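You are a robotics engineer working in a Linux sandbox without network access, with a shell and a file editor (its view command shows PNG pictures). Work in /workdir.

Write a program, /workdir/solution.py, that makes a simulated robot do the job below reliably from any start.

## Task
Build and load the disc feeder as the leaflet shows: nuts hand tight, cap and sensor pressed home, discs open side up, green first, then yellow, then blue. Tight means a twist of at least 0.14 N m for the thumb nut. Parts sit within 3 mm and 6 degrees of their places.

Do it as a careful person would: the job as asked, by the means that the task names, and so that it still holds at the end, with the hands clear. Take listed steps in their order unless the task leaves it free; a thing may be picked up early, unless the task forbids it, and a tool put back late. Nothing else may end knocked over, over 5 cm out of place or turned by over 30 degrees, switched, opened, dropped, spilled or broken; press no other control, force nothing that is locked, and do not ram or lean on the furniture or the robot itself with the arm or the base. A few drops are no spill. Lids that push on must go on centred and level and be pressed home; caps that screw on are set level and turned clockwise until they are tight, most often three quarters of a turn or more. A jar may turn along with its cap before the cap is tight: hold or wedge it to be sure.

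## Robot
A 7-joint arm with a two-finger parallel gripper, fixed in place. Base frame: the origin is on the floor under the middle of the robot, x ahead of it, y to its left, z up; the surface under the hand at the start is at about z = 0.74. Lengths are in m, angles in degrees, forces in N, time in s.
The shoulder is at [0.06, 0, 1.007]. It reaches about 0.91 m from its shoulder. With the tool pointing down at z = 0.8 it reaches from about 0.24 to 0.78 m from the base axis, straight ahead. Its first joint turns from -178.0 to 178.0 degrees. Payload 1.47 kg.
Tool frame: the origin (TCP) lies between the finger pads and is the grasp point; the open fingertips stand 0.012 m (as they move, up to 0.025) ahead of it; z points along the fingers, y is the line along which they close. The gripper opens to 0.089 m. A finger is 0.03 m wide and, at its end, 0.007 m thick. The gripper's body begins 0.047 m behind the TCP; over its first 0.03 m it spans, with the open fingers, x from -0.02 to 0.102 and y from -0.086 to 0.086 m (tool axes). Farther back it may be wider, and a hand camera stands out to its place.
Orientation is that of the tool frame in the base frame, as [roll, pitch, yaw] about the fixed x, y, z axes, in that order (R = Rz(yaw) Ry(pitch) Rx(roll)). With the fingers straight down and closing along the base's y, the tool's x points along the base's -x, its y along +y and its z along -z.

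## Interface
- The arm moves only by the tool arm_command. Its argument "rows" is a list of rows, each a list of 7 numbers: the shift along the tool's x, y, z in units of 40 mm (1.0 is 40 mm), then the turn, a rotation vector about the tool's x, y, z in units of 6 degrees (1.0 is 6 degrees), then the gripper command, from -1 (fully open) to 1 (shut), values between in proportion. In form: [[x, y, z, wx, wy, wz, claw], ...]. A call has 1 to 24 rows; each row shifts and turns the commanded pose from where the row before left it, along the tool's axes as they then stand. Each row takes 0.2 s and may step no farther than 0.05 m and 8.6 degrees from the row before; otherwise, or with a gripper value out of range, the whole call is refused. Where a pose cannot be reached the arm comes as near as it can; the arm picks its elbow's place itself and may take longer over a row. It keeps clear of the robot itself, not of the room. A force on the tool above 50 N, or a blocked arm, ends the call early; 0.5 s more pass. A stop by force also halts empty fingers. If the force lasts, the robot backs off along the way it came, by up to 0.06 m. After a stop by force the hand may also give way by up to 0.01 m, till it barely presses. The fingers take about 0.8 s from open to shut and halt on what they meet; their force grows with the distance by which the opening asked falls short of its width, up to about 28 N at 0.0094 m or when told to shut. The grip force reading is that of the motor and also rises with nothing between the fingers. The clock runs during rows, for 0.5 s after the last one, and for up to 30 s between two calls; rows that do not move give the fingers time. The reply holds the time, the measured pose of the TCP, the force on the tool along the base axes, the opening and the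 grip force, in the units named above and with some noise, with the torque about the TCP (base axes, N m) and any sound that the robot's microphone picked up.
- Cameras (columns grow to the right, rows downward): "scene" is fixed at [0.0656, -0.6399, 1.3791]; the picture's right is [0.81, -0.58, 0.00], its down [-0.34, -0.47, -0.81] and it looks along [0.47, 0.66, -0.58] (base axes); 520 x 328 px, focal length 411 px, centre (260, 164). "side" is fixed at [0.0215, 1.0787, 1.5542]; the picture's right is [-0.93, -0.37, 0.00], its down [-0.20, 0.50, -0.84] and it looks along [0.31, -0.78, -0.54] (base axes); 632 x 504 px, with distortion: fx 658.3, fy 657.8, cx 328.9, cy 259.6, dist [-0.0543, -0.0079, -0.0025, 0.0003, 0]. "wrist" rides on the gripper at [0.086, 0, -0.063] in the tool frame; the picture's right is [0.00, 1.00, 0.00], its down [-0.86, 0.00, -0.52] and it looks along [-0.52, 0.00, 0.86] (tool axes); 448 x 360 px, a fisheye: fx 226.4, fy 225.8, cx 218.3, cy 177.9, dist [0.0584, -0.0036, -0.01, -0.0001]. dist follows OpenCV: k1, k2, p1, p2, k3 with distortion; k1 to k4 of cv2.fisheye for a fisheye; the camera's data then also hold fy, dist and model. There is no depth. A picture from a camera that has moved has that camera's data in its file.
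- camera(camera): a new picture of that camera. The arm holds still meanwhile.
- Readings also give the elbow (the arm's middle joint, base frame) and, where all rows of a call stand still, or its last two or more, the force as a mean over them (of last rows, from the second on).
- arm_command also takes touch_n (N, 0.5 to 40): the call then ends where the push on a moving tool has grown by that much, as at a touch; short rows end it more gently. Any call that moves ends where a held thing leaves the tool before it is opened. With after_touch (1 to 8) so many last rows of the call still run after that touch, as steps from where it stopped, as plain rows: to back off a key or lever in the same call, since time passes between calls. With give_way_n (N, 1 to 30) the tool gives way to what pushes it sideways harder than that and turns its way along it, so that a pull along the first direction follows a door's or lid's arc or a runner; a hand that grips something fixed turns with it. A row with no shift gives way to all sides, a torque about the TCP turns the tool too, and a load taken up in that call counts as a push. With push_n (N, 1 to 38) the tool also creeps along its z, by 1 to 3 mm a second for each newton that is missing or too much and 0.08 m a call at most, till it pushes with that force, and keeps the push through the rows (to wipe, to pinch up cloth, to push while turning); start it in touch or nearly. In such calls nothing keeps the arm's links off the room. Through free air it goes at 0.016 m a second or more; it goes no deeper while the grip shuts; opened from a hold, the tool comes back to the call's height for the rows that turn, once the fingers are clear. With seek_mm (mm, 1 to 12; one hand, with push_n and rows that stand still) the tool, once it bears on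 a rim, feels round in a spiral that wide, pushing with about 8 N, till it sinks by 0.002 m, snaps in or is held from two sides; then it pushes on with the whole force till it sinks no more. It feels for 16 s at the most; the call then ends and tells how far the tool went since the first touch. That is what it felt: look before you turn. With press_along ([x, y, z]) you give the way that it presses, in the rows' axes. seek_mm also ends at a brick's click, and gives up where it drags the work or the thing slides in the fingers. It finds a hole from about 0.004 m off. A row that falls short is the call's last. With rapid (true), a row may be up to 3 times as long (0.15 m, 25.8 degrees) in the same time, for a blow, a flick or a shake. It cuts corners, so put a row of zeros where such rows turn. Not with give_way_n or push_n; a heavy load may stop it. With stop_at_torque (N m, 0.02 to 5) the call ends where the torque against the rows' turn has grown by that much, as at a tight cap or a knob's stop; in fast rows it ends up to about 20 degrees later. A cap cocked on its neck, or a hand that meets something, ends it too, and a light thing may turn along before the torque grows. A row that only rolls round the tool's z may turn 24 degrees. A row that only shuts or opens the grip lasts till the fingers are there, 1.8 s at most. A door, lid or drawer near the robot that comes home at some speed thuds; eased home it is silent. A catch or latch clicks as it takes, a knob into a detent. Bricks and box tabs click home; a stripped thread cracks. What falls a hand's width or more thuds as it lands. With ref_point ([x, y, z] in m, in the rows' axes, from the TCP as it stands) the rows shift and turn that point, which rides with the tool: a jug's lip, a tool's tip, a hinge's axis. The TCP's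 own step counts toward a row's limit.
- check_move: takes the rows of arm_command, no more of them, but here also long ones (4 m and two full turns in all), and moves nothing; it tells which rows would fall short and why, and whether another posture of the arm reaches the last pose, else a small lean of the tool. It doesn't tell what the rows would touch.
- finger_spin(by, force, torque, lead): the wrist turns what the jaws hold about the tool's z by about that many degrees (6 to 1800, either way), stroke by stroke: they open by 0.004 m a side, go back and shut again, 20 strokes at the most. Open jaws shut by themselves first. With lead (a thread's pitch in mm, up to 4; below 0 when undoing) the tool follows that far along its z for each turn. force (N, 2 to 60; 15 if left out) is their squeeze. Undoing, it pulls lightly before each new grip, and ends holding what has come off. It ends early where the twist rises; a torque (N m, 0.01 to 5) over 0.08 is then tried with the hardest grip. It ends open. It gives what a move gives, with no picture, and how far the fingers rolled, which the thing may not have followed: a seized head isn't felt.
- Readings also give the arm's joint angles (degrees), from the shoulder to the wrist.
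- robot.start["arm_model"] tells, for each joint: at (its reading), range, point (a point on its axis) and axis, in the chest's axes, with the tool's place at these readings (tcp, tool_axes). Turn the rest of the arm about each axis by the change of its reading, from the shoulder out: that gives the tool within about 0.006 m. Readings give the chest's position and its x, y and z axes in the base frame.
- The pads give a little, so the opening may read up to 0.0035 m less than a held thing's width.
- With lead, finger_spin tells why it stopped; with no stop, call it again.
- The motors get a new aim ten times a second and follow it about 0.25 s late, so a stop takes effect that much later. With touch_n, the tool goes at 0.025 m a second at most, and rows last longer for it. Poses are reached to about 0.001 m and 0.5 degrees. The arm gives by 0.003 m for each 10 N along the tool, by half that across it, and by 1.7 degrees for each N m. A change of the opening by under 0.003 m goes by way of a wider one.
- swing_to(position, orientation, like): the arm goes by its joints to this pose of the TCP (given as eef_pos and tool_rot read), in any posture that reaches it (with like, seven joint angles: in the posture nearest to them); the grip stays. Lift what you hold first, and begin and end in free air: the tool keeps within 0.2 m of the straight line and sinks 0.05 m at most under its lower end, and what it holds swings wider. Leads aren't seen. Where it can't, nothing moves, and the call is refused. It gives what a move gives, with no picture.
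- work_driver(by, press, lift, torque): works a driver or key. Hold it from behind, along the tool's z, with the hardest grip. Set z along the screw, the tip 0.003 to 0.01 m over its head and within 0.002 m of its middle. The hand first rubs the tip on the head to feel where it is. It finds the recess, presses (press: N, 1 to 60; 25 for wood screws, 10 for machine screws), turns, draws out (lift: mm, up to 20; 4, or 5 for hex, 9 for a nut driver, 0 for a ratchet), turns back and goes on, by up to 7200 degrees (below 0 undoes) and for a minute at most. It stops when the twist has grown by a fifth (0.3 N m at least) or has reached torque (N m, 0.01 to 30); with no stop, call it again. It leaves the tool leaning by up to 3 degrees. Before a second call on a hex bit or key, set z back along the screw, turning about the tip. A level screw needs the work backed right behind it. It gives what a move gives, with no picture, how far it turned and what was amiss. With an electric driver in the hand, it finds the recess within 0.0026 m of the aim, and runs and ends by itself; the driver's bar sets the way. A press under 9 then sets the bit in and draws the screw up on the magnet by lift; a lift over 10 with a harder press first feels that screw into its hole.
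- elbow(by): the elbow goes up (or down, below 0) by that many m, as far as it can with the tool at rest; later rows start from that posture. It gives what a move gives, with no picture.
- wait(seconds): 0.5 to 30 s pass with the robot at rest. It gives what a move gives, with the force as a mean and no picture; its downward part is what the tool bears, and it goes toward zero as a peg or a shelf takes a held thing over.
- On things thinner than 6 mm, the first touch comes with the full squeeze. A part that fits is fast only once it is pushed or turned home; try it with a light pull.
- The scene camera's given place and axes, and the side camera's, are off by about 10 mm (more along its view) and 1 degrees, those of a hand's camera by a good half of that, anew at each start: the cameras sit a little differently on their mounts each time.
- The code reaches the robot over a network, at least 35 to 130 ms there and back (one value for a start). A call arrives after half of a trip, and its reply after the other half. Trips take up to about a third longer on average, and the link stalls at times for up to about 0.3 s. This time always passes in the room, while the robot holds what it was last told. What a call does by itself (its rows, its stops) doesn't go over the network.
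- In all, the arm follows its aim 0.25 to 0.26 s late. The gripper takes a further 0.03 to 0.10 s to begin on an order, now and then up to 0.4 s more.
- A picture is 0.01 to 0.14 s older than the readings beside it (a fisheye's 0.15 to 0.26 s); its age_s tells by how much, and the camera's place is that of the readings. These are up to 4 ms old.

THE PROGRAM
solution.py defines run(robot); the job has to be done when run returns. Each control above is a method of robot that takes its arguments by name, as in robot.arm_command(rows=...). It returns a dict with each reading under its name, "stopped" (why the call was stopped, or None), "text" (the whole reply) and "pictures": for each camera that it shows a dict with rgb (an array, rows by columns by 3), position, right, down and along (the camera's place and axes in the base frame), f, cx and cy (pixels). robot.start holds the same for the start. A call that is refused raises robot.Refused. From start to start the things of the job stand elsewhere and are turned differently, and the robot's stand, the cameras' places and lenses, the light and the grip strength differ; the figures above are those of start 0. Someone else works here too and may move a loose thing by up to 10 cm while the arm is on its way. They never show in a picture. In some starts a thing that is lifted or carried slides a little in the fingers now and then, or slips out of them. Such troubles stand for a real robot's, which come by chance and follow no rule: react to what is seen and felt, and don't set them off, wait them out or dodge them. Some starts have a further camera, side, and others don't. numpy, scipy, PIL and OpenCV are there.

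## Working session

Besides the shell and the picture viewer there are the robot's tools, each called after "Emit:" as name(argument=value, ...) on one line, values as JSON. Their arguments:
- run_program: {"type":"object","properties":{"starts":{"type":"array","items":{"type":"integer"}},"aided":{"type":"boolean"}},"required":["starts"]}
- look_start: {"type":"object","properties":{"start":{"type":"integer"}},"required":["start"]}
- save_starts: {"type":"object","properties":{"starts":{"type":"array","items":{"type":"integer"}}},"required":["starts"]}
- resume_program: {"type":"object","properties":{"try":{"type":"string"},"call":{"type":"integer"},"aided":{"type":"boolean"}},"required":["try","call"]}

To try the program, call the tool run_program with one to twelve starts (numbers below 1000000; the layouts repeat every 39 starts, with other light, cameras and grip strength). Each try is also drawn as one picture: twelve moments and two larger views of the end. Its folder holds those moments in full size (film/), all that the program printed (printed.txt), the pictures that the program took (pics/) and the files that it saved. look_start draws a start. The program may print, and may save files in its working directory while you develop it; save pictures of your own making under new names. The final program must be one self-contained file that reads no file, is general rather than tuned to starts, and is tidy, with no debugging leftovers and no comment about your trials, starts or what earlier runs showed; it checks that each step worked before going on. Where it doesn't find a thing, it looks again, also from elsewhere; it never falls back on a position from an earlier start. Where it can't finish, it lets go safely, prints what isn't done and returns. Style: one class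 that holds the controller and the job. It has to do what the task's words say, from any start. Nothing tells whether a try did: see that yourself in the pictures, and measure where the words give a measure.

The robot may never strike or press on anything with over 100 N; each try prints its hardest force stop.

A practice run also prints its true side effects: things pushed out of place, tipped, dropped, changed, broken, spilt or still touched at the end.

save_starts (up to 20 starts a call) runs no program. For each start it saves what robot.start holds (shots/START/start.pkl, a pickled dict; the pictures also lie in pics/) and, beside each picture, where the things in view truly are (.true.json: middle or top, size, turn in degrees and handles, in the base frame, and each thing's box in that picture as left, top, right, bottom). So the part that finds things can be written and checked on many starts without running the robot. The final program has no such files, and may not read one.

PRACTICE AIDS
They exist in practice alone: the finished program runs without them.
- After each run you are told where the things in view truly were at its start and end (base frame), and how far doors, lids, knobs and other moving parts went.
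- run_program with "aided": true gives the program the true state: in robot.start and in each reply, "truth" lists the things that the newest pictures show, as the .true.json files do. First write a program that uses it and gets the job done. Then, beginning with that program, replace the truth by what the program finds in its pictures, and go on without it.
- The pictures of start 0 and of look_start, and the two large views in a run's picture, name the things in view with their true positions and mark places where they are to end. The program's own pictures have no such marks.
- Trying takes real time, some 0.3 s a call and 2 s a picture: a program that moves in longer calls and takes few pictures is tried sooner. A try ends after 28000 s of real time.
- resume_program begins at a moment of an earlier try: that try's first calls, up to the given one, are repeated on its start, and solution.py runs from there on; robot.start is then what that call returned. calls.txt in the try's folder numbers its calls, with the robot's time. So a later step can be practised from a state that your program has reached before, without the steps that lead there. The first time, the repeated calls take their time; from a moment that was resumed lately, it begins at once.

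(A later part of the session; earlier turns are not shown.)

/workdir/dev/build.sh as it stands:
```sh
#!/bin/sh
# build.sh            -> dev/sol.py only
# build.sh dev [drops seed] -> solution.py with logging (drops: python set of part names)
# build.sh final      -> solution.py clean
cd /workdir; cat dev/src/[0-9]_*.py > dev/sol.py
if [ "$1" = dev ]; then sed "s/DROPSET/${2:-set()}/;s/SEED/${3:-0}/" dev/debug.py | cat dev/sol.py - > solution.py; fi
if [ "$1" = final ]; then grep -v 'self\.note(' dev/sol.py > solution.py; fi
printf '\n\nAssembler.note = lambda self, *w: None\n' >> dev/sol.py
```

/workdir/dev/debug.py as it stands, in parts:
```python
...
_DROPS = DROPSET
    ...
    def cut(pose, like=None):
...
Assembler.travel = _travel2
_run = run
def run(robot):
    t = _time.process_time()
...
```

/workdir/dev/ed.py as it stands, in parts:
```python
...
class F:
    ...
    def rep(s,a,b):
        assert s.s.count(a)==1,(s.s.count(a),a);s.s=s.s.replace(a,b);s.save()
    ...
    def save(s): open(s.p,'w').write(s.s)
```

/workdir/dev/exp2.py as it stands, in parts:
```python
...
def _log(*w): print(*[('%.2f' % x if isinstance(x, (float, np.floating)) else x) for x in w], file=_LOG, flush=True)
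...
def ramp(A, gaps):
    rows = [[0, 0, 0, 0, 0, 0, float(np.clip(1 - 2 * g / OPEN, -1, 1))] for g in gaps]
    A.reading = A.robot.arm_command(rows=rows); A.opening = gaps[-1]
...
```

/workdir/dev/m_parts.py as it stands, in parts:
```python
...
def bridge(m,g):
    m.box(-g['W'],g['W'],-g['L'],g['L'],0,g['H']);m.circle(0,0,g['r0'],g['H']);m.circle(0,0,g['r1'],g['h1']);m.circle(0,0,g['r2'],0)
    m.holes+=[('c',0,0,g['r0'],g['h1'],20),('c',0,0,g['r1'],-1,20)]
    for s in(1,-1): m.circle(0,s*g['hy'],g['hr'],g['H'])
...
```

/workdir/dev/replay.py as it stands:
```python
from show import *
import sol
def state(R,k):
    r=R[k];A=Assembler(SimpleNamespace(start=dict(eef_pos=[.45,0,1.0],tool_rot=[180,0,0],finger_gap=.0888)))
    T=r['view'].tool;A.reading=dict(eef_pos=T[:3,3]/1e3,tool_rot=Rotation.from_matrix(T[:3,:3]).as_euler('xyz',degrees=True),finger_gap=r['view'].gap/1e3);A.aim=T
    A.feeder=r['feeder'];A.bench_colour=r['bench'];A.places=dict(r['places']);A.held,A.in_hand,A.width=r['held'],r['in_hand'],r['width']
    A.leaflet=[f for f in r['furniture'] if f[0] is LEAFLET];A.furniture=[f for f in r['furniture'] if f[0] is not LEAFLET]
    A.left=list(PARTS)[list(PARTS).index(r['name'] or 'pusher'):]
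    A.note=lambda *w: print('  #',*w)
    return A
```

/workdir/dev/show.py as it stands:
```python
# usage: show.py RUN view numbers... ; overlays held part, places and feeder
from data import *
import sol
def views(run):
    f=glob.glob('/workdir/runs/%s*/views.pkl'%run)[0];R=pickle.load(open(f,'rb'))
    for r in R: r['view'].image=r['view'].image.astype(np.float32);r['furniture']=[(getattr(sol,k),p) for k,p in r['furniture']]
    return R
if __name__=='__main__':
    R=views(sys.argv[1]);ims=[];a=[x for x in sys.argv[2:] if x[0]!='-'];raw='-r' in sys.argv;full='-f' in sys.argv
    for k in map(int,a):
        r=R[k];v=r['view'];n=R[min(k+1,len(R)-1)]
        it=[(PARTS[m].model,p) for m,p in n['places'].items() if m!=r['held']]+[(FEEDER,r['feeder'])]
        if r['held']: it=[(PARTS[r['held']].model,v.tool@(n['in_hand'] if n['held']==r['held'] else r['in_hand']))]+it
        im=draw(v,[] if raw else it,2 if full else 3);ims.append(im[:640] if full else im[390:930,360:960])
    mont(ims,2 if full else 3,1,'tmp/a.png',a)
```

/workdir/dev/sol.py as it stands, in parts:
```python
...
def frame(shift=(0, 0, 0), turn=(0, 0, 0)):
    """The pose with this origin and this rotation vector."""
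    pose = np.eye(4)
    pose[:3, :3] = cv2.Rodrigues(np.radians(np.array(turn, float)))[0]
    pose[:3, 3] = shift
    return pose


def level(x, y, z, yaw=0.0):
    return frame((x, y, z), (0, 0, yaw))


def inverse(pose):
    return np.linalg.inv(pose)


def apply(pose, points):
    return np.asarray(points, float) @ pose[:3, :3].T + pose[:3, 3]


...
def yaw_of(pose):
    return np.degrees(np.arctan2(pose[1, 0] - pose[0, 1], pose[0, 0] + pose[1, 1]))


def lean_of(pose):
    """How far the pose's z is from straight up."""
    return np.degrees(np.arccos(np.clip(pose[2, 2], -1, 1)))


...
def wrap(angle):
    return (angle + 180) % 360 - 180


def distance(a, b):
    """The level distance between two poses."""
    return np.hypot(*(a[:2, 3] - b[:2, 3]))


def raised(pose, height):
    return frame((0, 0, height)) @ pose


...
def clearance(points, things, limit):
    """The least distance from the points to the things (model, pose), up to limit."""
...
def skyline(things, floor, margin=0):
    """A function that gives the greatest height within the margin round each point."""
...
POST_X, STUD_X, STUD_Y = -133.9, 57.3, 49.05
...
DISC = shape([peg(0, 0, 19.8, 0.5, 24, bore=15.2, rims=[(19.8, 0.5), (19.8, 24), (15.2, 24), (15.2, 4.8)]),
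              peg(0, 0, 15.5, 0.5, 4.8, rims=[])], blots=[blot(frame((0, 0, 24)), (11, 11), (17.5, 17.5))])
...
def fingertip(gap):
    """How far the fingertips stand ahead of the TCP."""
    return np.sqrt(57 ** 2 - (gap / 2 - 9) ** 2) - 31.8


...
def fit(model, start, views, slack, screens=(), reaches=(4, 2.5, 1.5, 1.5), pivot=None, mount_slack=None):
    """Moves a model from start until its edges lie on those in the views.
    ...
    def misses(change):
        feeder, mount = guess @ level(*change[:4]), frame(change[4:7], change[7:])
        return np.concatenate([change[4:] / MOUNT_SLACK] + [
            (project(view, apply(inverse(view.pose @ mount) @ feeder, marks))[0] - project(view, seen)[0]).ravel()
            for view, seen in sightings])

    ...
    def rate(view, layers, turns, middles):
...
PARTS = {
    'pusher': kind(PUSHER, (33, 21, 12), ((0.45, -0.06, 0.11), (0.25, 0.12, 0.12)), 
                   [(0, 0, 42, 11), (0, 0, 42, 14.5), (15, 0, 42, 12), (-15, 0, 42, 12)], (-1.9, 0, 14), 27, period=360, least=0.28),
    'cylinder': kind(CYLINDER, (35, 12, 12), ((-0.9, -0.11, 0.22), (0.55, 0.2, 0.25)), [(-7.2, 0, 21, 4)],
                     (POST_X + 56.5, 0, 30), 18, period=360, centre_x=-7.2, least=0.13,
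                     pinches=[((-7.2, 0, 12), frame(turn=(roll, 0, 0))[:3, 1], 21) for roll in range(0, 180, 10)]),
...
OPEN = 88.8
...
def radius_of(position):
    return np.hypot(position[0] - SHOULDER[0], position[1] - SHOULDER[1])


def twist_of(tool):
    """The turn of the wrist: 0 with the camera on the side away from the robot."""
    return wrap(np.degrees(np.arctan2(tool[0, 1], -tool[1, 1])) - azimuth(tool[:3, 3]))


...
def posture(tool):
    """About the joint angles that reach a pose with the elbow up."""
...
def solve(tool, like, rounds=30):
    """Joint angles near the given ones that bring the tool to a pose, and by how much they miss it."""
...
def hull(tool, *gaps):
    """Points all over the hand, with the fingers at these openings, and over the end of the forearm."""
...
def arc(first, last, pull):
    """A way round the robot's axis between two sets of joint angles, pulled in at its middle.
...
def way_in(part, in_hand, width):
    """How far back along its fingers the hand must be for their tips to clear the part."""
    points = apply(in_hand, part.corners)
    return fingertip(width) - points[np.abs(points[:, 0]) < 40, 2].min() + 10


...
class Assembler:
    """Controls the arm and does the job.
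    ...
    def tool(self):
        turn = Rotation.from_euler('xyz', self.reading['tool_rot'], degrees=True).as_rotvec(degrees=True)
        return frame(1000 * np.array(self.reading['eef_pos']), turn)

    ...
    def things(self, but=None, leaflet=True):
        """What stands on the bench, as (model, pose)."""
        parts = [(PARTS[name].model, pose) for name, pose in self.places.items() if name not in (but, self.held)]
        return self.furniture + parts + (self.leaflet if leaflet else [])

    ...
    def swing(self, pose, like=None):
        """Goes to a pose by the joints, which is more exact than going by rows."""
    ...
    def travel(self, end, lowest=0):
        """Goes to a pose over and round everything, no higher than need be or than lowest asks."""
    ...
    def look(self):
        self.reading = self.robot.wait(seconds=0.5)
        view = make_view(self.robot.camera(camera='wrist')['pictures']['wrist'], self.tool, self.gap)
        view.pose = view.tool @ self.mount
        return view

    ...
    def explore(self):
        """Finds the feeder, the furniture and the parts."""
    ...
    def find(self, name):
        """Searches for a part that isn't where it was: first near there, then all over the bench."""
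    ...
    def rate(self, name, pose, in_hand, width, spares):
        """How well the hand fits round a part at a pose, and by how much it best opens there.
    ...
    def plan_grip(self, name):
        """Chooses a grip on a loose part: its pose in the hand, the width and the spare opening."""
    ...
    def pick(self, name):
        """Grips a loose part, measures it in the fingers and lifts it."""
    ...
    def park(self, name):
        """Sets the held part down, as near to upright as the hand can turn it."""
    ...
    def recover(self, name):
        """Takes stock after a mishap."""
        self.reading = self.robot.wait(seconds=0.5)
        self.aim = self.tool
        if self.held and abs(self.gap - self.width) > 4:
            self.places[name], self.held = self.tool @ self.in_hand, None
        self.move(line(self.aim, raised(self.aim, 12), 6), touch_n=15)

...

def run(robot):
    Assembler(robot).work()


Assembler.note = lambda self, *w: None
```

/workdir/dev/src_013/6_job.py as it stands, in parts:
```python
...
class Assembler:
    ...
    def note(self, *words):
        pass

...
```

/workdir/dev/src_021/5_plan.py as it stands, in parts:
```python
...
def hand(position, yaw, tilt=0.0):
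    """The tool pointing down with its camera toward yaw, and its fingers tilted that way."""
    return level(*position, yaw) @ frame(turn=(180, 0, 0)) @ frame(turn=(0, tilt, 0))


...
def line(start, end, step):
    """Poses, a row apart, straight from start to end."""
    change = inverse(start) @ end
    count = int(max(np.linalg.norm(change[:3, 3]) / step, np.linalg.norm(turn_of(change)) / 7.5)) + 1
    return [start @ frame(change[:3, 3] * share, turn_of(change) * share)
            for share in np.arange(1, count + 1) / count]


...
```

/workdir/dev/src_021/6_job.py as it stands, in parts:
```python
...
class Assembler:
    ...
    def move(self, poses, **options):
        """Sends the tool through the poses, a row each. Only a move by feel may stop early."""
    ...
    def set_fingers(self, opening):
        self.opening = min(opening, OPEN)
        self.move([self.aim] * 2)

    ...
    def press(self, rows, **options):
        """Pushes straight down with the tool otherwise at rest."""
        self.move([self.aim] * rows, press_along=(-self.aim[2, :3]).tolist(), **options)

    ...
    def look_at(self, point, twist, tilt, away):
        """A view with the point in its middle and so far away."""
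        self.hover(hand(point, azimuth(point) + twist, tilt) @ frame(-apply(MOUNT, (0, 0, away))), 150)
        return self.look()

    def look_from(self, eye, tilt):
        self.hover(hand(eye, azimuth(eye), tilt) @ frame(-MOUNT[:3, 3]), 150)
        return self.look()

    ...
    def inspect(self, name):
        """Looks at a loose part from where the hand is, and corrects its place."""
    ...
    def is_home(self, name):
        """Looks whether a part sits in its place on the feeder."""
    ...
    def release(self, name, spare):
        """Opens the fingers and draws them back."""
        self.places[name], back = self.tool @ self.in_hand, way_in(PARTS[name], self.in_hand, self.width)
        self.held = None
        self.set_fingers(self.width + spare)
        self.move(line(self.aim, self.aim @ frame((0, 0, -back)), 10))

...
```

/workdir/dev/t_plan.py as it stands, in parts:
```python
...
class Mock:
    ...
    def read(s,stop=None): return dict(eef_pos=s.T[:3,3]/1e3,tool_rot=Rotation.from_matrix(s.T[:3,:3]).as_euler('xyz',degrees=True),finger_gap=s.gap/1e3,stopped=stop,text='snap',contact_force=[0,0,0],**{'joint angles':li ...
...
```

Emit:
run_program(starts=[27,37,34])

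```text
start 27: the program ran to its end; ended at 190 s after 139 calls; force stops 0; side effects: none; picture: runs/024_start27/film.png
truly, at the start (base frame, m): pusher block middle [0.443, 0.471, 0.763], turned 131.0 degrees; air cylinder middle [0.263, 0.161, 0.757], turned -51.0 degrees; magazine bridge middle [0.445, -0.197, 0.752], turned 21.0 degrees; magazine tube middle [0.327, -0.204, 0.784], turned -171.0 degrees; test disc middle [0.546, 0.267, 0.752], turned 158.0 degrees; test disc middle [0.702, 0.421, 0.752], turned 84.0 degrees; test disc middle [0.297, 0.274, 0.752], turned -122.0 degrees; light sensor middle [0.215, -0.199, 0.757], turned -97.0 degrees; thumb nut middle [0.673, -0.219, 0.746], turned 25.0 degrees; thumb nut middle [0.251, 0.021, 0.746], turned -165.0 degrees; pivot cap middle [0.298, 0.447, 0.751], turned -115.0 degrees; leaflet middle [0.74, 0.06, 0.873], turned -102.0 degrees; kitting tray middle [0.398, -0.17, 0.746], turned -90.0 degrees
truly, at the end (base frame, m): pusher block middle [0.443, 0.471, 0.763], turned 131.0 degrees; air cylinder middle [0.263, 0.161, 0.757], turned -51.0 degrees; magazine bridge middle [0.445, -0.197, 0.752], turned 21.0 degrees; magazine tube middle [0.327, -0.204, 0.784], turned -171.0 degrees; test disc middle [0.423, 0.011, 0.774], turned -90.0 degrees; test disc middle [0.702, 0.421, 0.752], turned 84.0 degrees; test disc middle [0.297, 0.274, 0.752], turned -122.0 degrees; light sensor middle [0.215, -0.199, 0.757], turned -97.0 degrees; thumb nut middle [0.673, -0.219, 0.746], turned 25.0 degrees; thumb nut middle [0.251, 0.021, 0.746], turned -165.0 degrees; pivot cap middle [0.298, 0.447, 0.751], turned -115.0 degrees; kitting tray middle [0.398, -0.17, 0.746], turned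 -90.0 degrees; leaflet middle [0.74, 0.06, 0.873], turned -102.0 degrees; kitting tray middle [0.378, 0.419, 0.746], turned -94.0 degrees

start 37: the program ran to its end; ended at 231 s after 177 calls; force stops 0; side effects: none; picture: runs/024_start37/film.png
truly, at the start (base frame, m): pusher block middle [0.541, 0.361, 0.759], turned -108.0 degrees; air cylinder middle [0.38, 0.13, 0.757], turned -122.0 degrees; magazine bridge middle [0.689, -0.054, 0.752], turned 136.0 degrees; magazine tube middle [0.767, 0.146, 0.78], turned 117.0 degrees; test disc middle [0.716, 0.208, 0.752], turned 126.0 degrees; test disc middle [0.405, 0.457, 0.756], turned -48.0 degrees; test disc middle [0.66, 0.261, 0.752], turned -114.0 degrees; light sensor middle [0.784, -0.06, 0.761], turned -1.0 degrees; thumb nut middle [0.5, 0.008, 0.746], turned 26.0 degrees; thumb nut middle [0.892, 0.052, 0.746], turned 24.0 degrees; pivot cap middle [0.534, 0.541, 0.748], turned 57.0 degrees
truly, at the end (base frame, m): pusher block middle [0.541, 0.361, 0.759], turned -108.0 degrees; air cylinder middle [0.38, 0.13, 0.757], turned -122.0 degrees; magazine bridge middle [0.689, -0.054, 0.752], turned 136.0 degrees; magazine tube middle [0.767, 0.146, 0.78], turned 117.0 degrees; test disc middle [0.656, 0.083, 0.766], turned 162.0 degrees; test disc middle [0.405, 0.457, 0.756], turned -48.0 degrees; test disc middle [0.66, 0.261, 0.752], turned -114.0 degrees; light sensor middle [0.784, -0.06, 0.761], turned -1.0 degrees; thumb nut middle [0.5, 0.008, 0.746], turned 26.0 degrees; thumb nut middle [0.892, 0.052, 0.746], turned 24.0 degrees; pivot cap middle [0.534, 0.541, 0.748], turned 57.0 degrees; kitting tray middle [0.755, -0.051, 0.746], turned -45.0 degrees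; leaflet middle [0.799, 0.354, 0.873], turned -50.0 degrees; kitting tray middle [0.349, 0.386, 0.746], turned -43.0 degrees

start 34: the program ran to its end; ended at 162 s after 113 calls; force stops 0; side effects: none; picture: runs/024_start34/film.png
truly, at the start (base frame, m): pusher block middle [0.267, 0.326, 0.759], turned 150.0 degrees; air cylinder middle [0.434, 0.754, 0.757], turned 99.0 degrees; magazine bridge middle [0.431, 0.224, 0.748], turned 40.0 degrees; magazine tube middle [0.612, 0.374, 0.78], turned -70.0 degrees; test disc middle [0.205, 0.599, 0.756], turned -107.0 degrees; test disc middle [0.436, 0.621, 0.752], turned -97.0 degrees; test disc middle [0.269, 0.474, 0.756], turned -69.0 degrees; light sensor middle [0.809, 0.223, 0.757], turned -32.0 degrees; thumb nut middle [0.603, 0.03, 0.75], turned 30.0 degrees; thumb nut middle [0.306, 0.232, 0.746], turned 144.0 degrees; pivot cap middle [0.165, 0.461, 0.751], turned -116.0 degrees; kitting tray middle [0.216, 0.528, 0.746], turned -49.0 degrees; kitting tray middle [0.626, 0.116, 0.746], turned -55.0 degrees; leaflet middle [0.703, 0.514, 0.873], turned -49.0 degrees
truly, at the end (base frame, m): pusher block middle [0.267, 0.326, 0.759], turned 150.0 degrees; air cylinder middle [0.434, 0.754, 0.757], turned 99.0 degrees; magazine bridge middle [0.431, 0.224, 0.748], turned 40.0 degrees; magazine tube middle [0.612, 0.374, 0.78], turned -70.0 degrees; test disc middle [0.478, 0.331, 0.766], turned -131.0 degrees; test disc middle [0.436, 0.621, 0.752], turned -97.0 degrees; test disc middle [0.269, 0.474, 0.756], turned -69.0 degrees; light sensor middle [0.809, 0.223, 0.757], turned -32.0 degrees; thumb nut middle [0.603, 0.03, 0.75], turned 30.0 degrees; thumb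 nut middle [0.306, 0.232, 0.746], turned 144.0 degrees; pivot cap middle [0.165, 0.461, 0.751], turned -116.0 degrees; kitting tray middle [0.626, 0.116, 0.746], turned -55.0 degrees; leaflet middle [0.703, 0.514, 0.873], turned -49.0 degrees; kitting tray middle [0.216, 0.528, 0.746], turned -49.0 degrees
```

```bash
cd /workdir; dev/build.sh dev; for d in runs/024*; do echo $d $(grep -c ^how $d/log.txt) $(grep -v ^how $d/log.txt | tail -1 | cut -c1-150); done; for d in runs/024*; do grep ^how $d/log.txt | sed "s/^/${d##*start} /"; done | sort -s -k3,3 | sed 's/how //;s/  */ /g;s/tube \[-\?0\. -\?0\.\] //;s/\[ /[/g' | cut -c1-150
```

```text
runs/024_start27 2
runs/024_start34 1
runs/024_start37 3
27 bare ih -0.95 e [0.02 -0.17] [0.02 -0.07] lean [-0.07 0.1 ] disc 0.76 [-1.14 1.63]
27 bare ih 0.91 e [0.02 -0.11] [0.02 -0.11] lean [0.03 -0. ] disc 0.23 [6.57 0.44]
34 bare ih 0.40 e [-0.19 -0.14] [-0.12 -0.07] lean [-0.04 -0.07] disc 0.21 [3.09 0.3 ]
37 bare ih -0.25 e [0.08 -0.22] [0.01 0.56] lean [0.02 -0.09] disc 0.71 [8.25 1.44]
37 bare ih -0.17 e [-0.34 -0.28] [-0.41 0.07] lean [-0.18 -0.09] disc 0.68 [1.52 -1.22]
37 bare ih -0.35 e [-0.06 0.39] [0.44 -0.25] lean [0.12 -0.29] disc 0.16 [-3.6 0.13]
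```

```bash
cd /workdir
python - <<'E'
s=open('dev/exp2.py').read()
a=s.index('def run(robot):')
s=s[:a]+'''def run(robot):
    A = Assembler(robot)
    try:
        A.explore(); n = 'green disc'; p = PARTS[n]; W = A.feeder; A.left = [n]
        A.pick(n); A.park(n); top = skyline(A.things(but=n), A.bench, 70)
        free = min((q for q in apply(W, list(product(range(-300, 301, 10), range(-150, 160, 10), [0]))) if top(q) < A.bench + 1 and 330 < radius_of(q) < 620), key=lambda q: abs(radius_of(q) - 480))
        for k in range(18):
            where = ('plate', 'bench', 'channel')[k % 3]; G = {'plate': W @ level(-90, -40, 14), 'bench': level(*free, yaw_of(W)), 'channel': W @ level(0, 0, 14)}[where]
            for _ in range(6):
                try:
                    A.views = []; A.misses = []; A.pick(n)
                    if lean_of(A.tool @ A.in_hand) < 3 and A.tool[2, 2] < -0.999: break
                    A.park(n)
                except LookupError as e:
                    _log('mishap', e); A.recover(n); A.find(n)
            high = min((G @ level(0, 0, 104, y) @ inverse(A.in_hand) for y in range(0, 360, 15)), key=lambda t: abs(wrap(np.degrees(np.arctan2(t[0, 1], -t[1, 1])) - yaw_of(W) - 90)))
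            A.travel(high); A.swing(high); e = (inverse(G) @ A.tool @ A.in_hand)[:3, 3]; A.held = None
            ramp(A, [OPEN] * 2); v = A.look(); o = A.things(but=n)
            f = max((fit(DISC, G @ frame((x, y, 0)), [v], (4, 4, .1, .1, .1, 1), o, (5, 3, 2, 1.5)) for x in (-10, -5, 0, 5, 10) for y in (-7, 0, 7)), key=lambda f: f.support)
            A.places[n] = f.pose
            if f.support < .5: A.find(n)
            _log('how', where, 'from', e, 'support', f.support, (inverse(G) @ A.places[n])[:3, 3], 'lean', lean_of(A.places[n]))
    except Exception: _log(_tb.format_exc())
'''
open('dev/exp4.py','w').write(s)
E
cat dev/sol.py dev/exp4.py > solution.py
```

```text
(no output)
```

Emit:
run_program(starts=[27,34])

```text
start 27: the program ran to its end; ended at 656 s after 462 calls; force stops 0; side effects: df disc green is still touched; picture: runs/025_start27/film.png
truly, at the start (base frame, m): pusher block middle [0.443, 0.471, 0.763], turned 131.0 degrees; air cylinder middle [0.263, 0.161, 0.757], turned -51.0 degrees; magazine bridge middle [0.445, -0.197, 0.752], turned 21.0 degrees; magazine tube middle [0.327, -0.204, 0.784], turned -171.0 degrees; test disc middle [0.546, 0.267, 0.752], turned 158.0 degrees; test disc middle [0.702, 0.421, 0.752], turned 84.0 degrees; test disc middle [0.297, 0.274, 0.752], turned -122.0 degrees; light sensor middle [0.215, -0.199, 0.757], turned -97.0 degrees; thumb nut middle [0.673, -0.219, 0.746], turned 25.0 degrees; thumb nut middle [0.251, 0.021, 0.746], turned -165.0 degrees; pivot cap middle [0.298, 0.447, 0.751], turned -115.0 degrees; leaflet middle [0.74, 0.06, 0.873], turned -102.0 degrees; kitting tray middle [0.398, -0.17, 0.746], turned -90.0 degrees
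truly, at the end (base frame, m): pusher block middle [0.443, 0.471, 0.763], turned 131.0 degrees; air cylinder middle [0.263, 0.161, 0.757], turned -51.0 degrees; magazine bridge middle [0.445, -0.197, 0.752], turned 21.0 degrees; magazine tube middle [0.327, -0.204, 0.784], turned -171.0 degrees; test disc middle [0.413, 0.092, 0.798], turned -88.0 degrees; test disc middle [0.702, 0.421, 0.752], turned 84.0 degrees; test disc middle [0.297, 0.274, 0.752], turned -122.0 degrees; light sensor middle [0.215, -0.199, 0.757], turned -97.0 degrees; thumb nut middle [0.673, -0.219, 0.746], turned 25.0 degrees; thumb nut middle [0.251, 0.021, 0.746], turned -165.0 degrees; pivot cap middle [0.298, 0.447, 0.751], turned -115.0 degrees; kitting tray middle [0.398, -0.17, 0.746], turned -90.0 degrees; leaflet middle [0.74, 0.06, 0.873], turned -102.0 degrees; kitting tray middle [0.378, 0.419, 0.746], turned -94.0 degrees

start 34: the program ran to its end; ended at 135 s after 84 calls; force stops 0; side effects: none; picture: runs/025_start34/film.png
truly, at the start (base frame, m): pusher block middle [0.267, 0.326, 0.759], turned 150.0 degrees; air cylinder middle [0.434, 0.754, 0.757], turned 99.0 degrees; magazine bridge middle [0.431, 0.224, 0.748], turned 40.0 degrees; magazine tube middle [0.612, 0.374, 0.78], turned -70.0 degrees; test disc middle [0.205, 0.599, 0.756], turned -107.0 degrees; test disc middle [0.436, 0.621, 0.752], turned -97.0 degrees; test disc middle [0.269, 0.474, 0.756], turned -69.0 degrees; light sensor middle [0.809, 0.223, 0.757], turned -32.0 degrees; thumb nut middle [0.603, 0.03, 0.75], turned 30.0 degrees; thumb nut middle [0.306, 0.232, 0.746], turned 144.0 degrees; pivot cap middle [0.165, 0.461, 0.751], turned -116.0 degrees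; kitting tray middle [0.216, 0.528, 0.746], turned -49.0 degrees; kitting tray middle [0.626, 0.116, 0.746], turned -55.0 degrees; leaflet middle [0.703, 0.514, 0.873], turned -49.0 degrees
truly, at the end (base frame, m): pusher block middle [0.267, 0.326, 0.759], turned 150.0 degrees; air cylinder middle [0.434, 0.754, 0.757], turned 99.0 degrees; magazine bridge middle [0.431, 0.224, 0.748], turned 40.0 degrees; magazine tube middle [0.612, 0.374, 0.78], turned -70.0 degrees; test disc middle [0.196, 0.529, 0.756], turned -107.0 degrees; test disc middle [0.436, 0.621, 0.752], turned -97.0 degrees; test disc middle [0.269, 0.474, 0.756], turned -69.0 degrees; light sensor middle [0.809, 0.223, 0.757], turned -32.0 degrees; thumb nut middle [0.603, 0.03, 0.75], turned 30.0 degrees; thumb nut middle [0.306, 0.232, 0.746], turned 144.0 degrees; pivot cap middle [0.165, 0.461, 0.751], turned -116.0 degrees; kitting tray middle [0.216, 0.528, 0.746], turned -49.0 degrees; linen tray middle [0.045, 0.688, 0.755], turned -45.0 degrees
```

```bash
cd /workdir; dev/build.sh dev; for d in runs/025*; do echo $d $(grep -c ^how $d/log.txt); grep -v ^how $d/log.txt | tail -4 | cut -c1-150; done; for d in runs/025*; do grep ^how $d/log.txt | sed "s/^/${d##*start} /"; done | sort -s -k3,3 | sed 's/how //;s/  */ /g;s/\[ /[/g' | cut -c1-150
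```

```text
runs/025_start27 12
  File "solution.py", line 1071, in travel
    raise LookupError('there is no clear way for the hand')
LookupError: there is no clear way for the hand

runs/025_start34 0
  File "solution.py", line 1603, in run
    free = min((q for q in apply(W, list(product(range(-300, 301, 10), range(-150, 160, 10), [0]))) if top(q) < A.bench + 1 and 330 < radius_of(q) < 6
ValueError: min() iterable argument is empty

27 bench from [0.35 -0.25 104.24] support 0.74 [2.35 -5.86 -0.01] lean 0.00
27 bench from [-0.04 -0.53 103.53] support 0.73 [0. -0.03 -0.01] lean 0.01
27 bench from [0.23 -0.2 103.84] support 0.74 [-13.93 -5.09 -0.02] lean 0.01
27 bench from [0.18 -0.5 103.69] support 0.76 [-5.63 -1.46 -0.01] lean 0.01
27 channel from [0.03 -0.39 104.22] support 0.68 [-0.28 -1.44 -0.01] lean 0.03
27 channel from [0.44 0.98 103.82] support 0.23 [16.51 0.97 -0.24] lean 0.00
27 channel from [-0.03 -0.53 103.47] support 0.70 [-0.52 0.03 -0.01] lean 0.03
27 channel from [-0.44 -0.07 104.21] support 0.17 [23.13 3.07 19.96] lean 89.99
27 plate from [0.08 -0.49 103.88] support 0.76 [0.09 -0.09 -0.02] lean 0.03
27 plate from [0.51 -0.06 104.02] support 0.79 [8.31 -6.38 -0.01] lean 0.03
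27 plate from [0.34 0.36 103.68] support 0.74 [9.3 -1.72 -0.01] lean 0.03
27 plate from [-0.12 0.27 104.03] support 0.71 [-2.52 4.27 -0.01] lean 0.03
```

```bash
cd /workdir
grep -n "== install green" -A32 runs/021_start1/log.txt | cut -c1-200 | sed 's/ F \[[^]]*\]//;s/  */ /g'
```

```text
460:== install green disc cpu 149
461-392 travel<hover<approach [438.6 85.3 913.7] gap 88.8 J [ 11 -12 2 139 0 53 -5] dev 2
462-393 travel<hover<approach [453.5 109.2 905.4] gap 88.8 J [ 12 -7 4 136 0 51 -4] dev 4
463-394 travel<hover<approach [474.2 137.1 896.6] gap 88.8 J [ 13 -1 5 131 0 50 -4] dev 5
464-395 travel<hover<approach [497.8 166. 888.9] gap 88.8 J [ 14 5 6 124 -1 50 -2] dev 6
465-396 travel<hover<approach [550.5 230.8 875.1] gap 88.8 J [ 24 19 1 108 0 53 -1] dev 1
466-397 travel<hover<approach [602.7 305.3 863.5] gap 88.8 J [29 35 0 85 0 60 -1] dev 0
467- view 66 inspect<approach<pick
468- # settle green disc 0.74 291.68 rival 0.74 64.07 lean 0.01 180.00 [-0.47 0.46 -0.06]
469- # newest 0.74
470- # grip [-0. -0. 35.13] [ -90. -155.88 -0. ] 40 20 twist 0.72 lean 0.01
471-400 set_fingers<approach<pick 2 [602.7 304.9 863.7] gap 59.8 J [29 35 0 85 0 60 -1] 
472- # MISHAP green disc there is no clear way for the hand
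473-402 recover<install<work 3 {'touch_n': 15} [603.4 305.4 875. ] gap 59.8 J [29 35 0 84 0 61 -1] 
474-403 travel<hover<look_at [603.1 304.6 923.7] gap 59.8 J [29 32 0 80 0 68 -1] dev 0
475-404 travel<hover<look_at [586.7 288.9 923.9] gap 59.8 J [28 27 0 88 0 65 18] dev 0
476-405 travel<hover<look_at [575.1 277.9 923.8] gap 59.8 J [30 24 -2 92 1 64 33] dev 2
477-406 travel<hover<look_at [570.6 271.2 923.8] gap 59.8 J [29 23 -1 94 0 63 44] dev 1
478-407 travel<hover<look_at [571. 266. 933.4] gap 59.8 J [28 22 0 94 0 64 60] dev 0
479-408 travel<hover<look_at [577.8 264.8 941.9] gap 59.8 J [29 23 -2 91 1 66 73] dev 2
480-409 travel<hover<look_at [589.7 266.3 953.3] gap 59.8 J [28 25 -1 87 0 69 87] dev 1
481-410 travel<hover<look_at [627.2 274.3 979.4] gap 59.8 J [ 27 33 -2 70 1 78 116] dev 1
482-411 set_fingers<hover<look_at 2 [627.2 274.3 979.3] gap 88.7 J [ 27 33 -1 70 1 78 116] 
483- view 67 look_at<search_near<find
484-414 travel<hover<look_at [593.2 262.5 974.2] gap 88.7 J [ 26 24 1 84 0 72 102] dev 2
485-415 travel<hover<look_at [561.8 252.9 968.6] gap 88.7 J [27 18 -1 94 0 68 85] dev 0
486-416 travel<hover<look_at [545.7 249.1 963.6] gap 88.7 J [26 15 1 99 0 66 71] dev 2
487-417 travel<hover<look_at [541.5 250. 960.6] gap 88.7 J [ 26 14 2 100 -1 66 64] dev 3
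488-418 travel<hover<look_at [541.8 251.8 958.2] gap 88.7 J [ 25 15 3 100 -1 66 57] dev 4
489-419 travel<hover<look_at [550.6 261.7 953.5] gap 88.7 J [28 17 0 97 0 66 42] dev 0
490-420 travel<hover<look_at [572. 277.7 948.6] gap 88.7 J [27 22 2 90 -1 67 28] dev 2
491-421 travel<hover<look_at [602.1 300.4 943.2] gap 88.7 J [29 31 0 79 0 71 13] dev 0
492-422 travel<hover<look_at [631.9 320.9 939.1] gap 88.7 J [28 40 2 65 -2 75 1] dev 2
```

```bash
cd /workdir && cat > /tmp/t.py <<'E'
import sys;sys.path.insert(0,'/workdir/dev')
from replay import *
R=views('021_start1');A=state(R,66);n='green disc';p=PARTS[n]
A.places[n]=R[67]['places'].get(n,A.places[n]);A.reading['joint angles']=[29,35,0,85,0,60,-1]
ih,w,sp=A.plan_grip(n);A.reading['finger_gap']=(w+sp)/1e3
end=A.places[n]@inverse(ih)@frame((0,0,-way_in(p,ih,w)));print(end[:3,3],twist_of(end),A.rate(n,A.places[n],ih,w,(7,12,20)))
self=A;lowest=0
first, last = solve(self.aim, self.reading['joint angles'])[0], solve(end, posture(end))[0]
near = skyline(self.things(leaflet=False), self.bench + lowest, 18)
for pull in (0,50,-50):
    poses, likes = zip(*arc(first, last, pull))
    clouds = [hull(pose, self.gap) for pose in poses]
    print(pull,[round(float(clearance(c,self.leaflet,30)),1) for c in clouds]);print([round(float((near(c)-c[:,2]).max()+12),1) for c in clouds])
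print((inverse(A.leaflet[0][1])@end)[:3,3])
E
python /tmp/t.py
```

```text
Traceback (most recent call last):
  File "/tmp/t.py", line 3, in <module>
    R=views('021_start1');A=state(R,66);n='green disc';p=PARTS[n]
                            ~~~~~^^^^^^
  File "/workdir/dev/replay.py", line 4, in state
    r=R[k];A=Assembler(SimpleNamespace(start=dict(eef_pos=[.45,0,1.0],tool_rot=[180,0,0],finger_gap=.0888)))
      ~^^^
IndexError: list index out of range
```

```bash
cd /workdir && sed -i "s#f=glob.glob('/workdir/runs/%s\*/views.pkl'%run)\[0\]#f=sorted(glob.glob('/workdir/runs/%s*/views.pkl'%run),key=len)[0]#" dev/show.py && python /tmp/t.py
```

```text
[668.4  341.56 798.03] 0.7707865933282392 (np.float64(9.183864056231007), 20)
0 [16.9, 12.5, 8.1, 3.7, -0.4, -0.8, -0.9, -0.9, -1.0, -1.1, -1.1, -0.9, -0.7, 1.3, 5.9, 10.5, 15.2, 14.3, 14.0, 15.0, 16.4]
[-90.7, -87.4, -84.1, -80.8, -77.5, -74.2, -71.0, -67.7, -64.4, -61.1, -33.8, -30.5, -27.2, -23.9, -20.6, -17.3, -14.1, -10.8, -7.5, -4.2, -0.9]
50 [16.9, 18.4, 19.9, 21.2, 22.5, 23.6, 24.5, 25.3, 25.7, 25.9, 25.8, 25.4, 24.6, 23.5, 22.0, 20.1, 17.8, 15.1, 12.1, 8.6, 4.7, 0.5, -0.7, -1.2, -1.4, -1.4, -1.4, -1.4, -1.4, 5.1, 12.0, 13.7, 13.9, 16.4]
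[-90.7, -88.7, -86.7, -84.7, -82.7, -80.7, -78.7, -76.7, -74.7, -72.7, -70.8, -68.8, -66.8, -64.8, -62.8, -60.8, -58.8, -56.8, -54.8, -52.8, -50.8, -48.8, -46.9, -44.9, -42.9, -40.9, -38.9, -12.9, -10.9, -8.9, -6.9, -4.9, -2.9, -0.9]
-50 [16.9, 10.1, 3.3, 0.9, 0.5, 0.9, -0.4, -0.1, 2.0, 4.1, 8.5, 13.5, 18.2, 18.1, 18.5, 19.5, 20.5, 21.3, 21.9, 22.4, 22.8, 22.9, 23.0, 22.9, 22.6, 22.3, 21.8, 21.2, 20.5, 19.8, 19.0, 18.2, 17.3, 16.4]
[-90.7, -88.7, -86.7, -84.7, -82.7, -56.6, -54.6, -52.7, -50.7, -48.7, -46.7, -44.7, -42.7, -40.7, -38.7, -36.7, -34.8, -32.8, -30.8, -28.8, -26.8, -24.8, -22.8, -20.8, -18.8, -16.8, -14.8, -12.9, -10.9, -8.9, -6.9, -4.9, -2.9, -0.9]
[-292.44  -26.73   57.95]
```

```bash
cd /workdir && cat dev/ed.py && cat > /tmp/e.py <<'E'
import sys;sys.path.insert(0,'/workdir/dev')
from ed import F
f=F(5)
f.rep('''def arc(first, last, pull):
    """A way round the robot's axis between two sets of joint angles, pulled in at its middle.
''','''def arc(first, last, pull, swerve):
    """A way round the robot's axis between two sets of joint angles, pulled in and aside at its middle.
''')
f.rep("+ abs(pull) / 4) + 2, []","+ np.hypot(pull, swerve) / 4) + 2, []")
f.rep('''        heading, radius, z = ends[0] + (ends[1] - ends[0]) * share
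''','''        bulge = np.sin(np.pi * share) * np.array([swerve / 10, -pull, 0])
        heading, radius, z = ends[0] + (ends[1] - ends[0]) * share + bulge
''')
f.rep("(radius - pull * np.sin(np.pi * share), 0, z))","(radius, 0, z))")
f.save() if hasattr(f,'save') else None
f=F(6)
f.rep('''        for top_near, pull in product(skylines, (0, 50, -50, 100, -100, 170, 250)):
            poses, likes = zip(*arc(first, last, pull))
''','''        detours = sorted(product((0, 50, -50, 100, -100, 170, 250), (0, 55, -55)), key=np.linalg.norm)
        for top_near, detour in product(skylines, detours):
            poses, likes = zip(*arc(first, last, *detour))
''')
f.rep("raise RuntimeError('there is no room for the hand')","raise LookupError('there is no room for the hand')")
f.rep("raise RuntimeError(f'the hand has no room to grip the {name}')","raise LookupError(f'the hand has no room to grip the {name}')")
f.rep('''            found = free if free.support > flat.support + (0.07 if propped else 0.2) else flat
''','''            higher = abs(apply(free.pose, part.middle)[2] - apply(flat.pose, part.middle)[2]) > 2.5
            found = free if free.support > flat.support + (0.07 if propped else 0.2 if higher else 1) else flat
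''')
a=f.s.index('    def is_home(self, name):');b=f.s.index('    # Planning')
f.s=f.s[:a]+'''    def is_home(self, name):
        """Looks whether a part sits in its place on the feeder."""
        part, goal = PARTS[name], self.feeder @ PARTS[name].goal
        if part.model is DISC:
            return self.is_loaded(name)
        for twist in (None, -70, 70):
            view = self.look() if twist is None else self.look_at(apply(goal, part.middle), twist, 0, 200)
            found = fit(part.model, goal, [view], (0.5, 0.5, 3, 1, 1, 1), self.things(but=name))
            error = np.r_[(inverse(goal) @ found.pose)[:3, 3], lean_of(found.pose)]
            self.note('home', name, found.support, error)
            if found.support > 0.35 and (np.abs(error) < (2, 2, 3, 4)).all():
                self.places[name] = goal
                return True
        return False

    def is_loaded(self, name):
        """Looks down the tube whether a disc lies on its layer, open side up, and notes where."""
        goal = self.feeder @ PARTS[name].goal
        for height in (232, 250, 275):
            view = self.look_from(apply(self.feeder, (STUD_X, 0, height)), 10)
            found = max((fit(DISC, goal @ frame((x, 0, 0)), [view], (2, 1, 3, 1, 1, 1), self.things(but=name))
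                         for x in range(-9, 10, 3)), key=lambda found: found.support)
            self.note('home', name, found.support, (inverse(goal) @ found.pose)[:3, 3], lean_of(found.pose))
            if found.support > 0.48 and abs(found.pose[2, 3] - goal[2, 3]) < 6 and lean_of(found.pose) < 4:
                self.places[name] = level(*found.pose[:2, 3], goal[2, 3])
                return True
        return False

'''+f.s[b:]
f.rep('''                options += [(rating[0], goal)] if rating else []
''','''                # A disc tends to bounce the way the fingers open, so they should open across the channel.
                lengthwise = abs(tool[:3, 1] @ self.feeder[:3, 0]) * (part.model is DISC)
                options += [(rating[0] - 20 * lengthwise, goal)] if rating else []
''')
f.rep('''    def pick(self, name):
        """Grips a loose part, measures it in the fingers and lifts it."""
        in_hand, width, spare = self.approach(name)
''','''    def pick(self, name, in_hand, width, spare):
        """Grips the part that the hand is over, measures it in the fingers and lifts it."""
''')
f.rep('''        self.swing(tool @ back)
''','''        self.misses.append(tool)
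        self.swing(tool @ back)
''')
f.rep('''            self.misses.append(before @ inverse(in_hand))
            self.set_fingers(width + spare)
            self.travel(self.misses[-1] @ frame((0, 0, -way_in(part, in_hand, width))))
            self.inspect(name)
''','''            self.reach_for(name, in_hand, width, spare)
            self.inspect(name)
''')
f.rep('''            self.note('replan')
            self.misses.pop()
''','''            self.note('replan')
''')
f.rep('''    def approach(self, name):''','''    def reach_for(self, name, in_hand, width, spare):
        """Takes the hand to where its fingers, opened for this grip, are just clear of a part."""
        tool = self.places[name] @ inverse(in_hand)
        self.misses.append(tool)
        self.set_fingers(width + spare)
        self.travel(tool @ frame((0, 0, -way_in(PARTS[name], in_hand, width))))
        self.misses.pop()

    def approach(self, name):''')
f.rep("                    self.pick(name)\n","                    self.pick(name, *self.approach(name))\n")
f.rep("self.release(name, 9)","self.release(name, 45 if PARTS[name].model is DISC else 9)")
f.rep('''    def withdraw(self):''','''    def take_off(self, name):
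        """Takes a part off the feeder and stands it aside."""
        self.views, self.misses = [], []
        for _ in range(4):
            try:
                if not self.held:
                    if not self.is_home(name):
                        return self.find(name)
                    grip = self.plan_grip(name)
                    self.reach_for(name, *grip)
                    self.pick(name, *grip)
                return self.park(name)
            except LookupError as mishap:
                print(f'{name}: {mishap}')
                self.note('MISHAP', name, mishap)
                self.recover(name)
        raise RuntimeError(f'the {name} could not be taken off')

    def centre(self, name):
        """Slides the lowest disc back under the bore with the fingertips, if it has bounced along the channel."""
        goal = self.feeder @ PARTS[name].goal
        if distance(self.places[name], goal) < LIMIT:
            return
        self.left.insert(0, 'tube')
        self.take_off('tube')
        for _ in range(4):
            if not self.is_loaded(name) or distance(self.places[name], goal) < 1.3:
                break
            x, y, _ = (inverse(goal) @ self.places[name])[:3, 3]
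            start = np.clip(x - 4 * np.sign(x), -6, 6)
            tool = min((goal @ hand((start, 0, 24 + fingertip(0)), yaw) for yaw in (90, -90)),
                       key=lambda tool: abs(twist_of(tool)))
            self.set_fingers(0)
            self.travel(raised(tool, 30))
            self.swing(raised(tool, 3))
            self.press(6, push_n=4)
            self.note('pressed', (self.tool - tool)[:3, 3], x, y)
            end = frame(goal[:3, :3] @ (np.clip(start - x, -6, 6) - start, -y, 0)) @ self.aim
            self.move(line(self.aim, end, 1.5), push_n=4)
            self.move(line(self.aim, raised(self.aim, 35), 8))
        if distance(self.places[name], goal) > 3:
            print(f'The {name} lies {distance(self.places[name], goal):.1f} mm off its place.')

    def withdraw(self):''')
f.rep('''                self.left.pop(0)
''','''                if self.left.pop(0) == 'green disc':
                    self.centre('green disc')
''')
f.rep("class Assembler:","LIMIT = 2.6\n\n\nclass Assembler:")
f.save() if hasattr(f,'save') else None
E
python /tmp/e.py; grep -n "swerve" dev/src/5_plan.py | head -3; grep -n "def centre" dev/src/6_job.py
```

```text
# tiny editing helper
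class F:
    def __init__(s,n):
        import glob;s.p=glob.glob('/workdir/dev/src/%s_*.py'%n)[0] if isinstance(n,int) else n;s.s=open(s.p).read()
    def rep(s,a,b):
        assert s.s.count(a)==1,(s.s.count(a),a);s.s=s.s.replace(a,b);s.save()
    def cut(s,a,b,new):
        assert s.s.count(a)==1,(s.s.count(a),a);i=s.s.index(a);j=s.s.index(b,i+1);s.s=s.s[:i]+new+s.s[j:];s.save()
    def save(s): open(s.p,'w').write(s.s)
185:def arc(first, last, pull, swerve):
191:    count, way = int(np.abs((last - first) / (1, 1.5, 3, 1.5, 3, 3, 3)).max() + np.hypot(pull, swerve) / 4) + 2, []
193:        bulge = np.sin(np.pi * share) * np.array([swerve / 10, -pull, 0])
653:    def centre(self, name):
```

```bash
cd /workdir && cat > /tmp/e.py <<'E'
import sys;sys.path.insert(0,'/workdir/dev')
from ed import F
f=F(6)
f.cut('    def centre(self, name):','    def withdraw(self):','''    def slide(self, name):
        """Draws the lowest disc toward its place with the shut fingers, through the bore of the bridge."""
        goal = self.feeder @ PARTS[name].goal
        x, y, _ = (inverse(goal) @ self.places[name])[:3, 3]
        start = np.clip(x - 4 * np.sign(x), -6, 6)
        tool = min((goal @ hand((start, 0, 24 + fingertip(0)), yaw) for yaw in (90, -90)),
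                   key=lambda tool: abs(twist_of(tool)))
        self.set_fingers(0)
        self.travel(raised(tool, 30))
        self.swing(raised(tool, 3))
        self.press(6, push_n=4)
        self.note('pressed', (self.tool - tool)[:3, 3], x, y)
        end = frame(goal[:3, :3] @ (np.clip(start - x, -6, 6) - start, -y, 0)) @ self.aim
        self.move(line(self.aim, end, 1.5), push_n=4)
        self.move(line(self.aim, raised(self.aim, 35), 8))

    def centre(self, name):
        """If the lowest disc has bounced along the channel, takes the tube off again and puts the disc right."""
        goal = self.feeder @ PARTS[name].goal
        if distance(self.places[name], goal) < LIMIT:
            return
        self.left.insert(0, 'tube')
        self.take_off('tube')
        for _ in range(4):
            try:
                self.slide(name)
                if self.is_loaded(name) and distance(self.places[name], goal) < 1.5:
                    return
            except LookupError as mishap:
                print(f'{name}: {mishap}')
                self.recover(name)
        print(f'The {name} still lies {distance(self.places[name], goal):.1f} mm off its place.')

''')
f=F('/workdir/dev/debug.py')
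f.rep('_run = run\n','''_take_off = Assembler.take_off
def _take_off2(self, name):
    _take_off(self, name); n = 'green disc'; goal = self.feeder @ PARTS[n].goal
    if LIMIT: return
    x = (inverse(goal) @ self.places[n])[0, 3]; self.places[n] = goal @ frame((-5 * np.sign(x), 0, 0)); self.slide(n); self.is_loaded(n)
Assembler.take_off = _take_off2
if 'nudge' in _DROPS: LIMIT = 0; _DROPS.remove('nudge')
_run = run
''')
E
python /tmp/e.py; dev/build.sh dev "{'nudge'}"; cd dev; timeout 500 python t_plan.py 1 12 2>&1 | tail -5
```

```text
1 calls 286 186 low (9.3, 'bridge:reach_for') far 0 j3,5 [0. 1.] ['tube:tilt10', 'tube:park(10,0)'] 68s
12 calls 271 179 low (10.0, 'pusher:hover') far 0 j3,5 [56.  7.] ['sensor:tilt36', 'second:tilt20'] 38s
```

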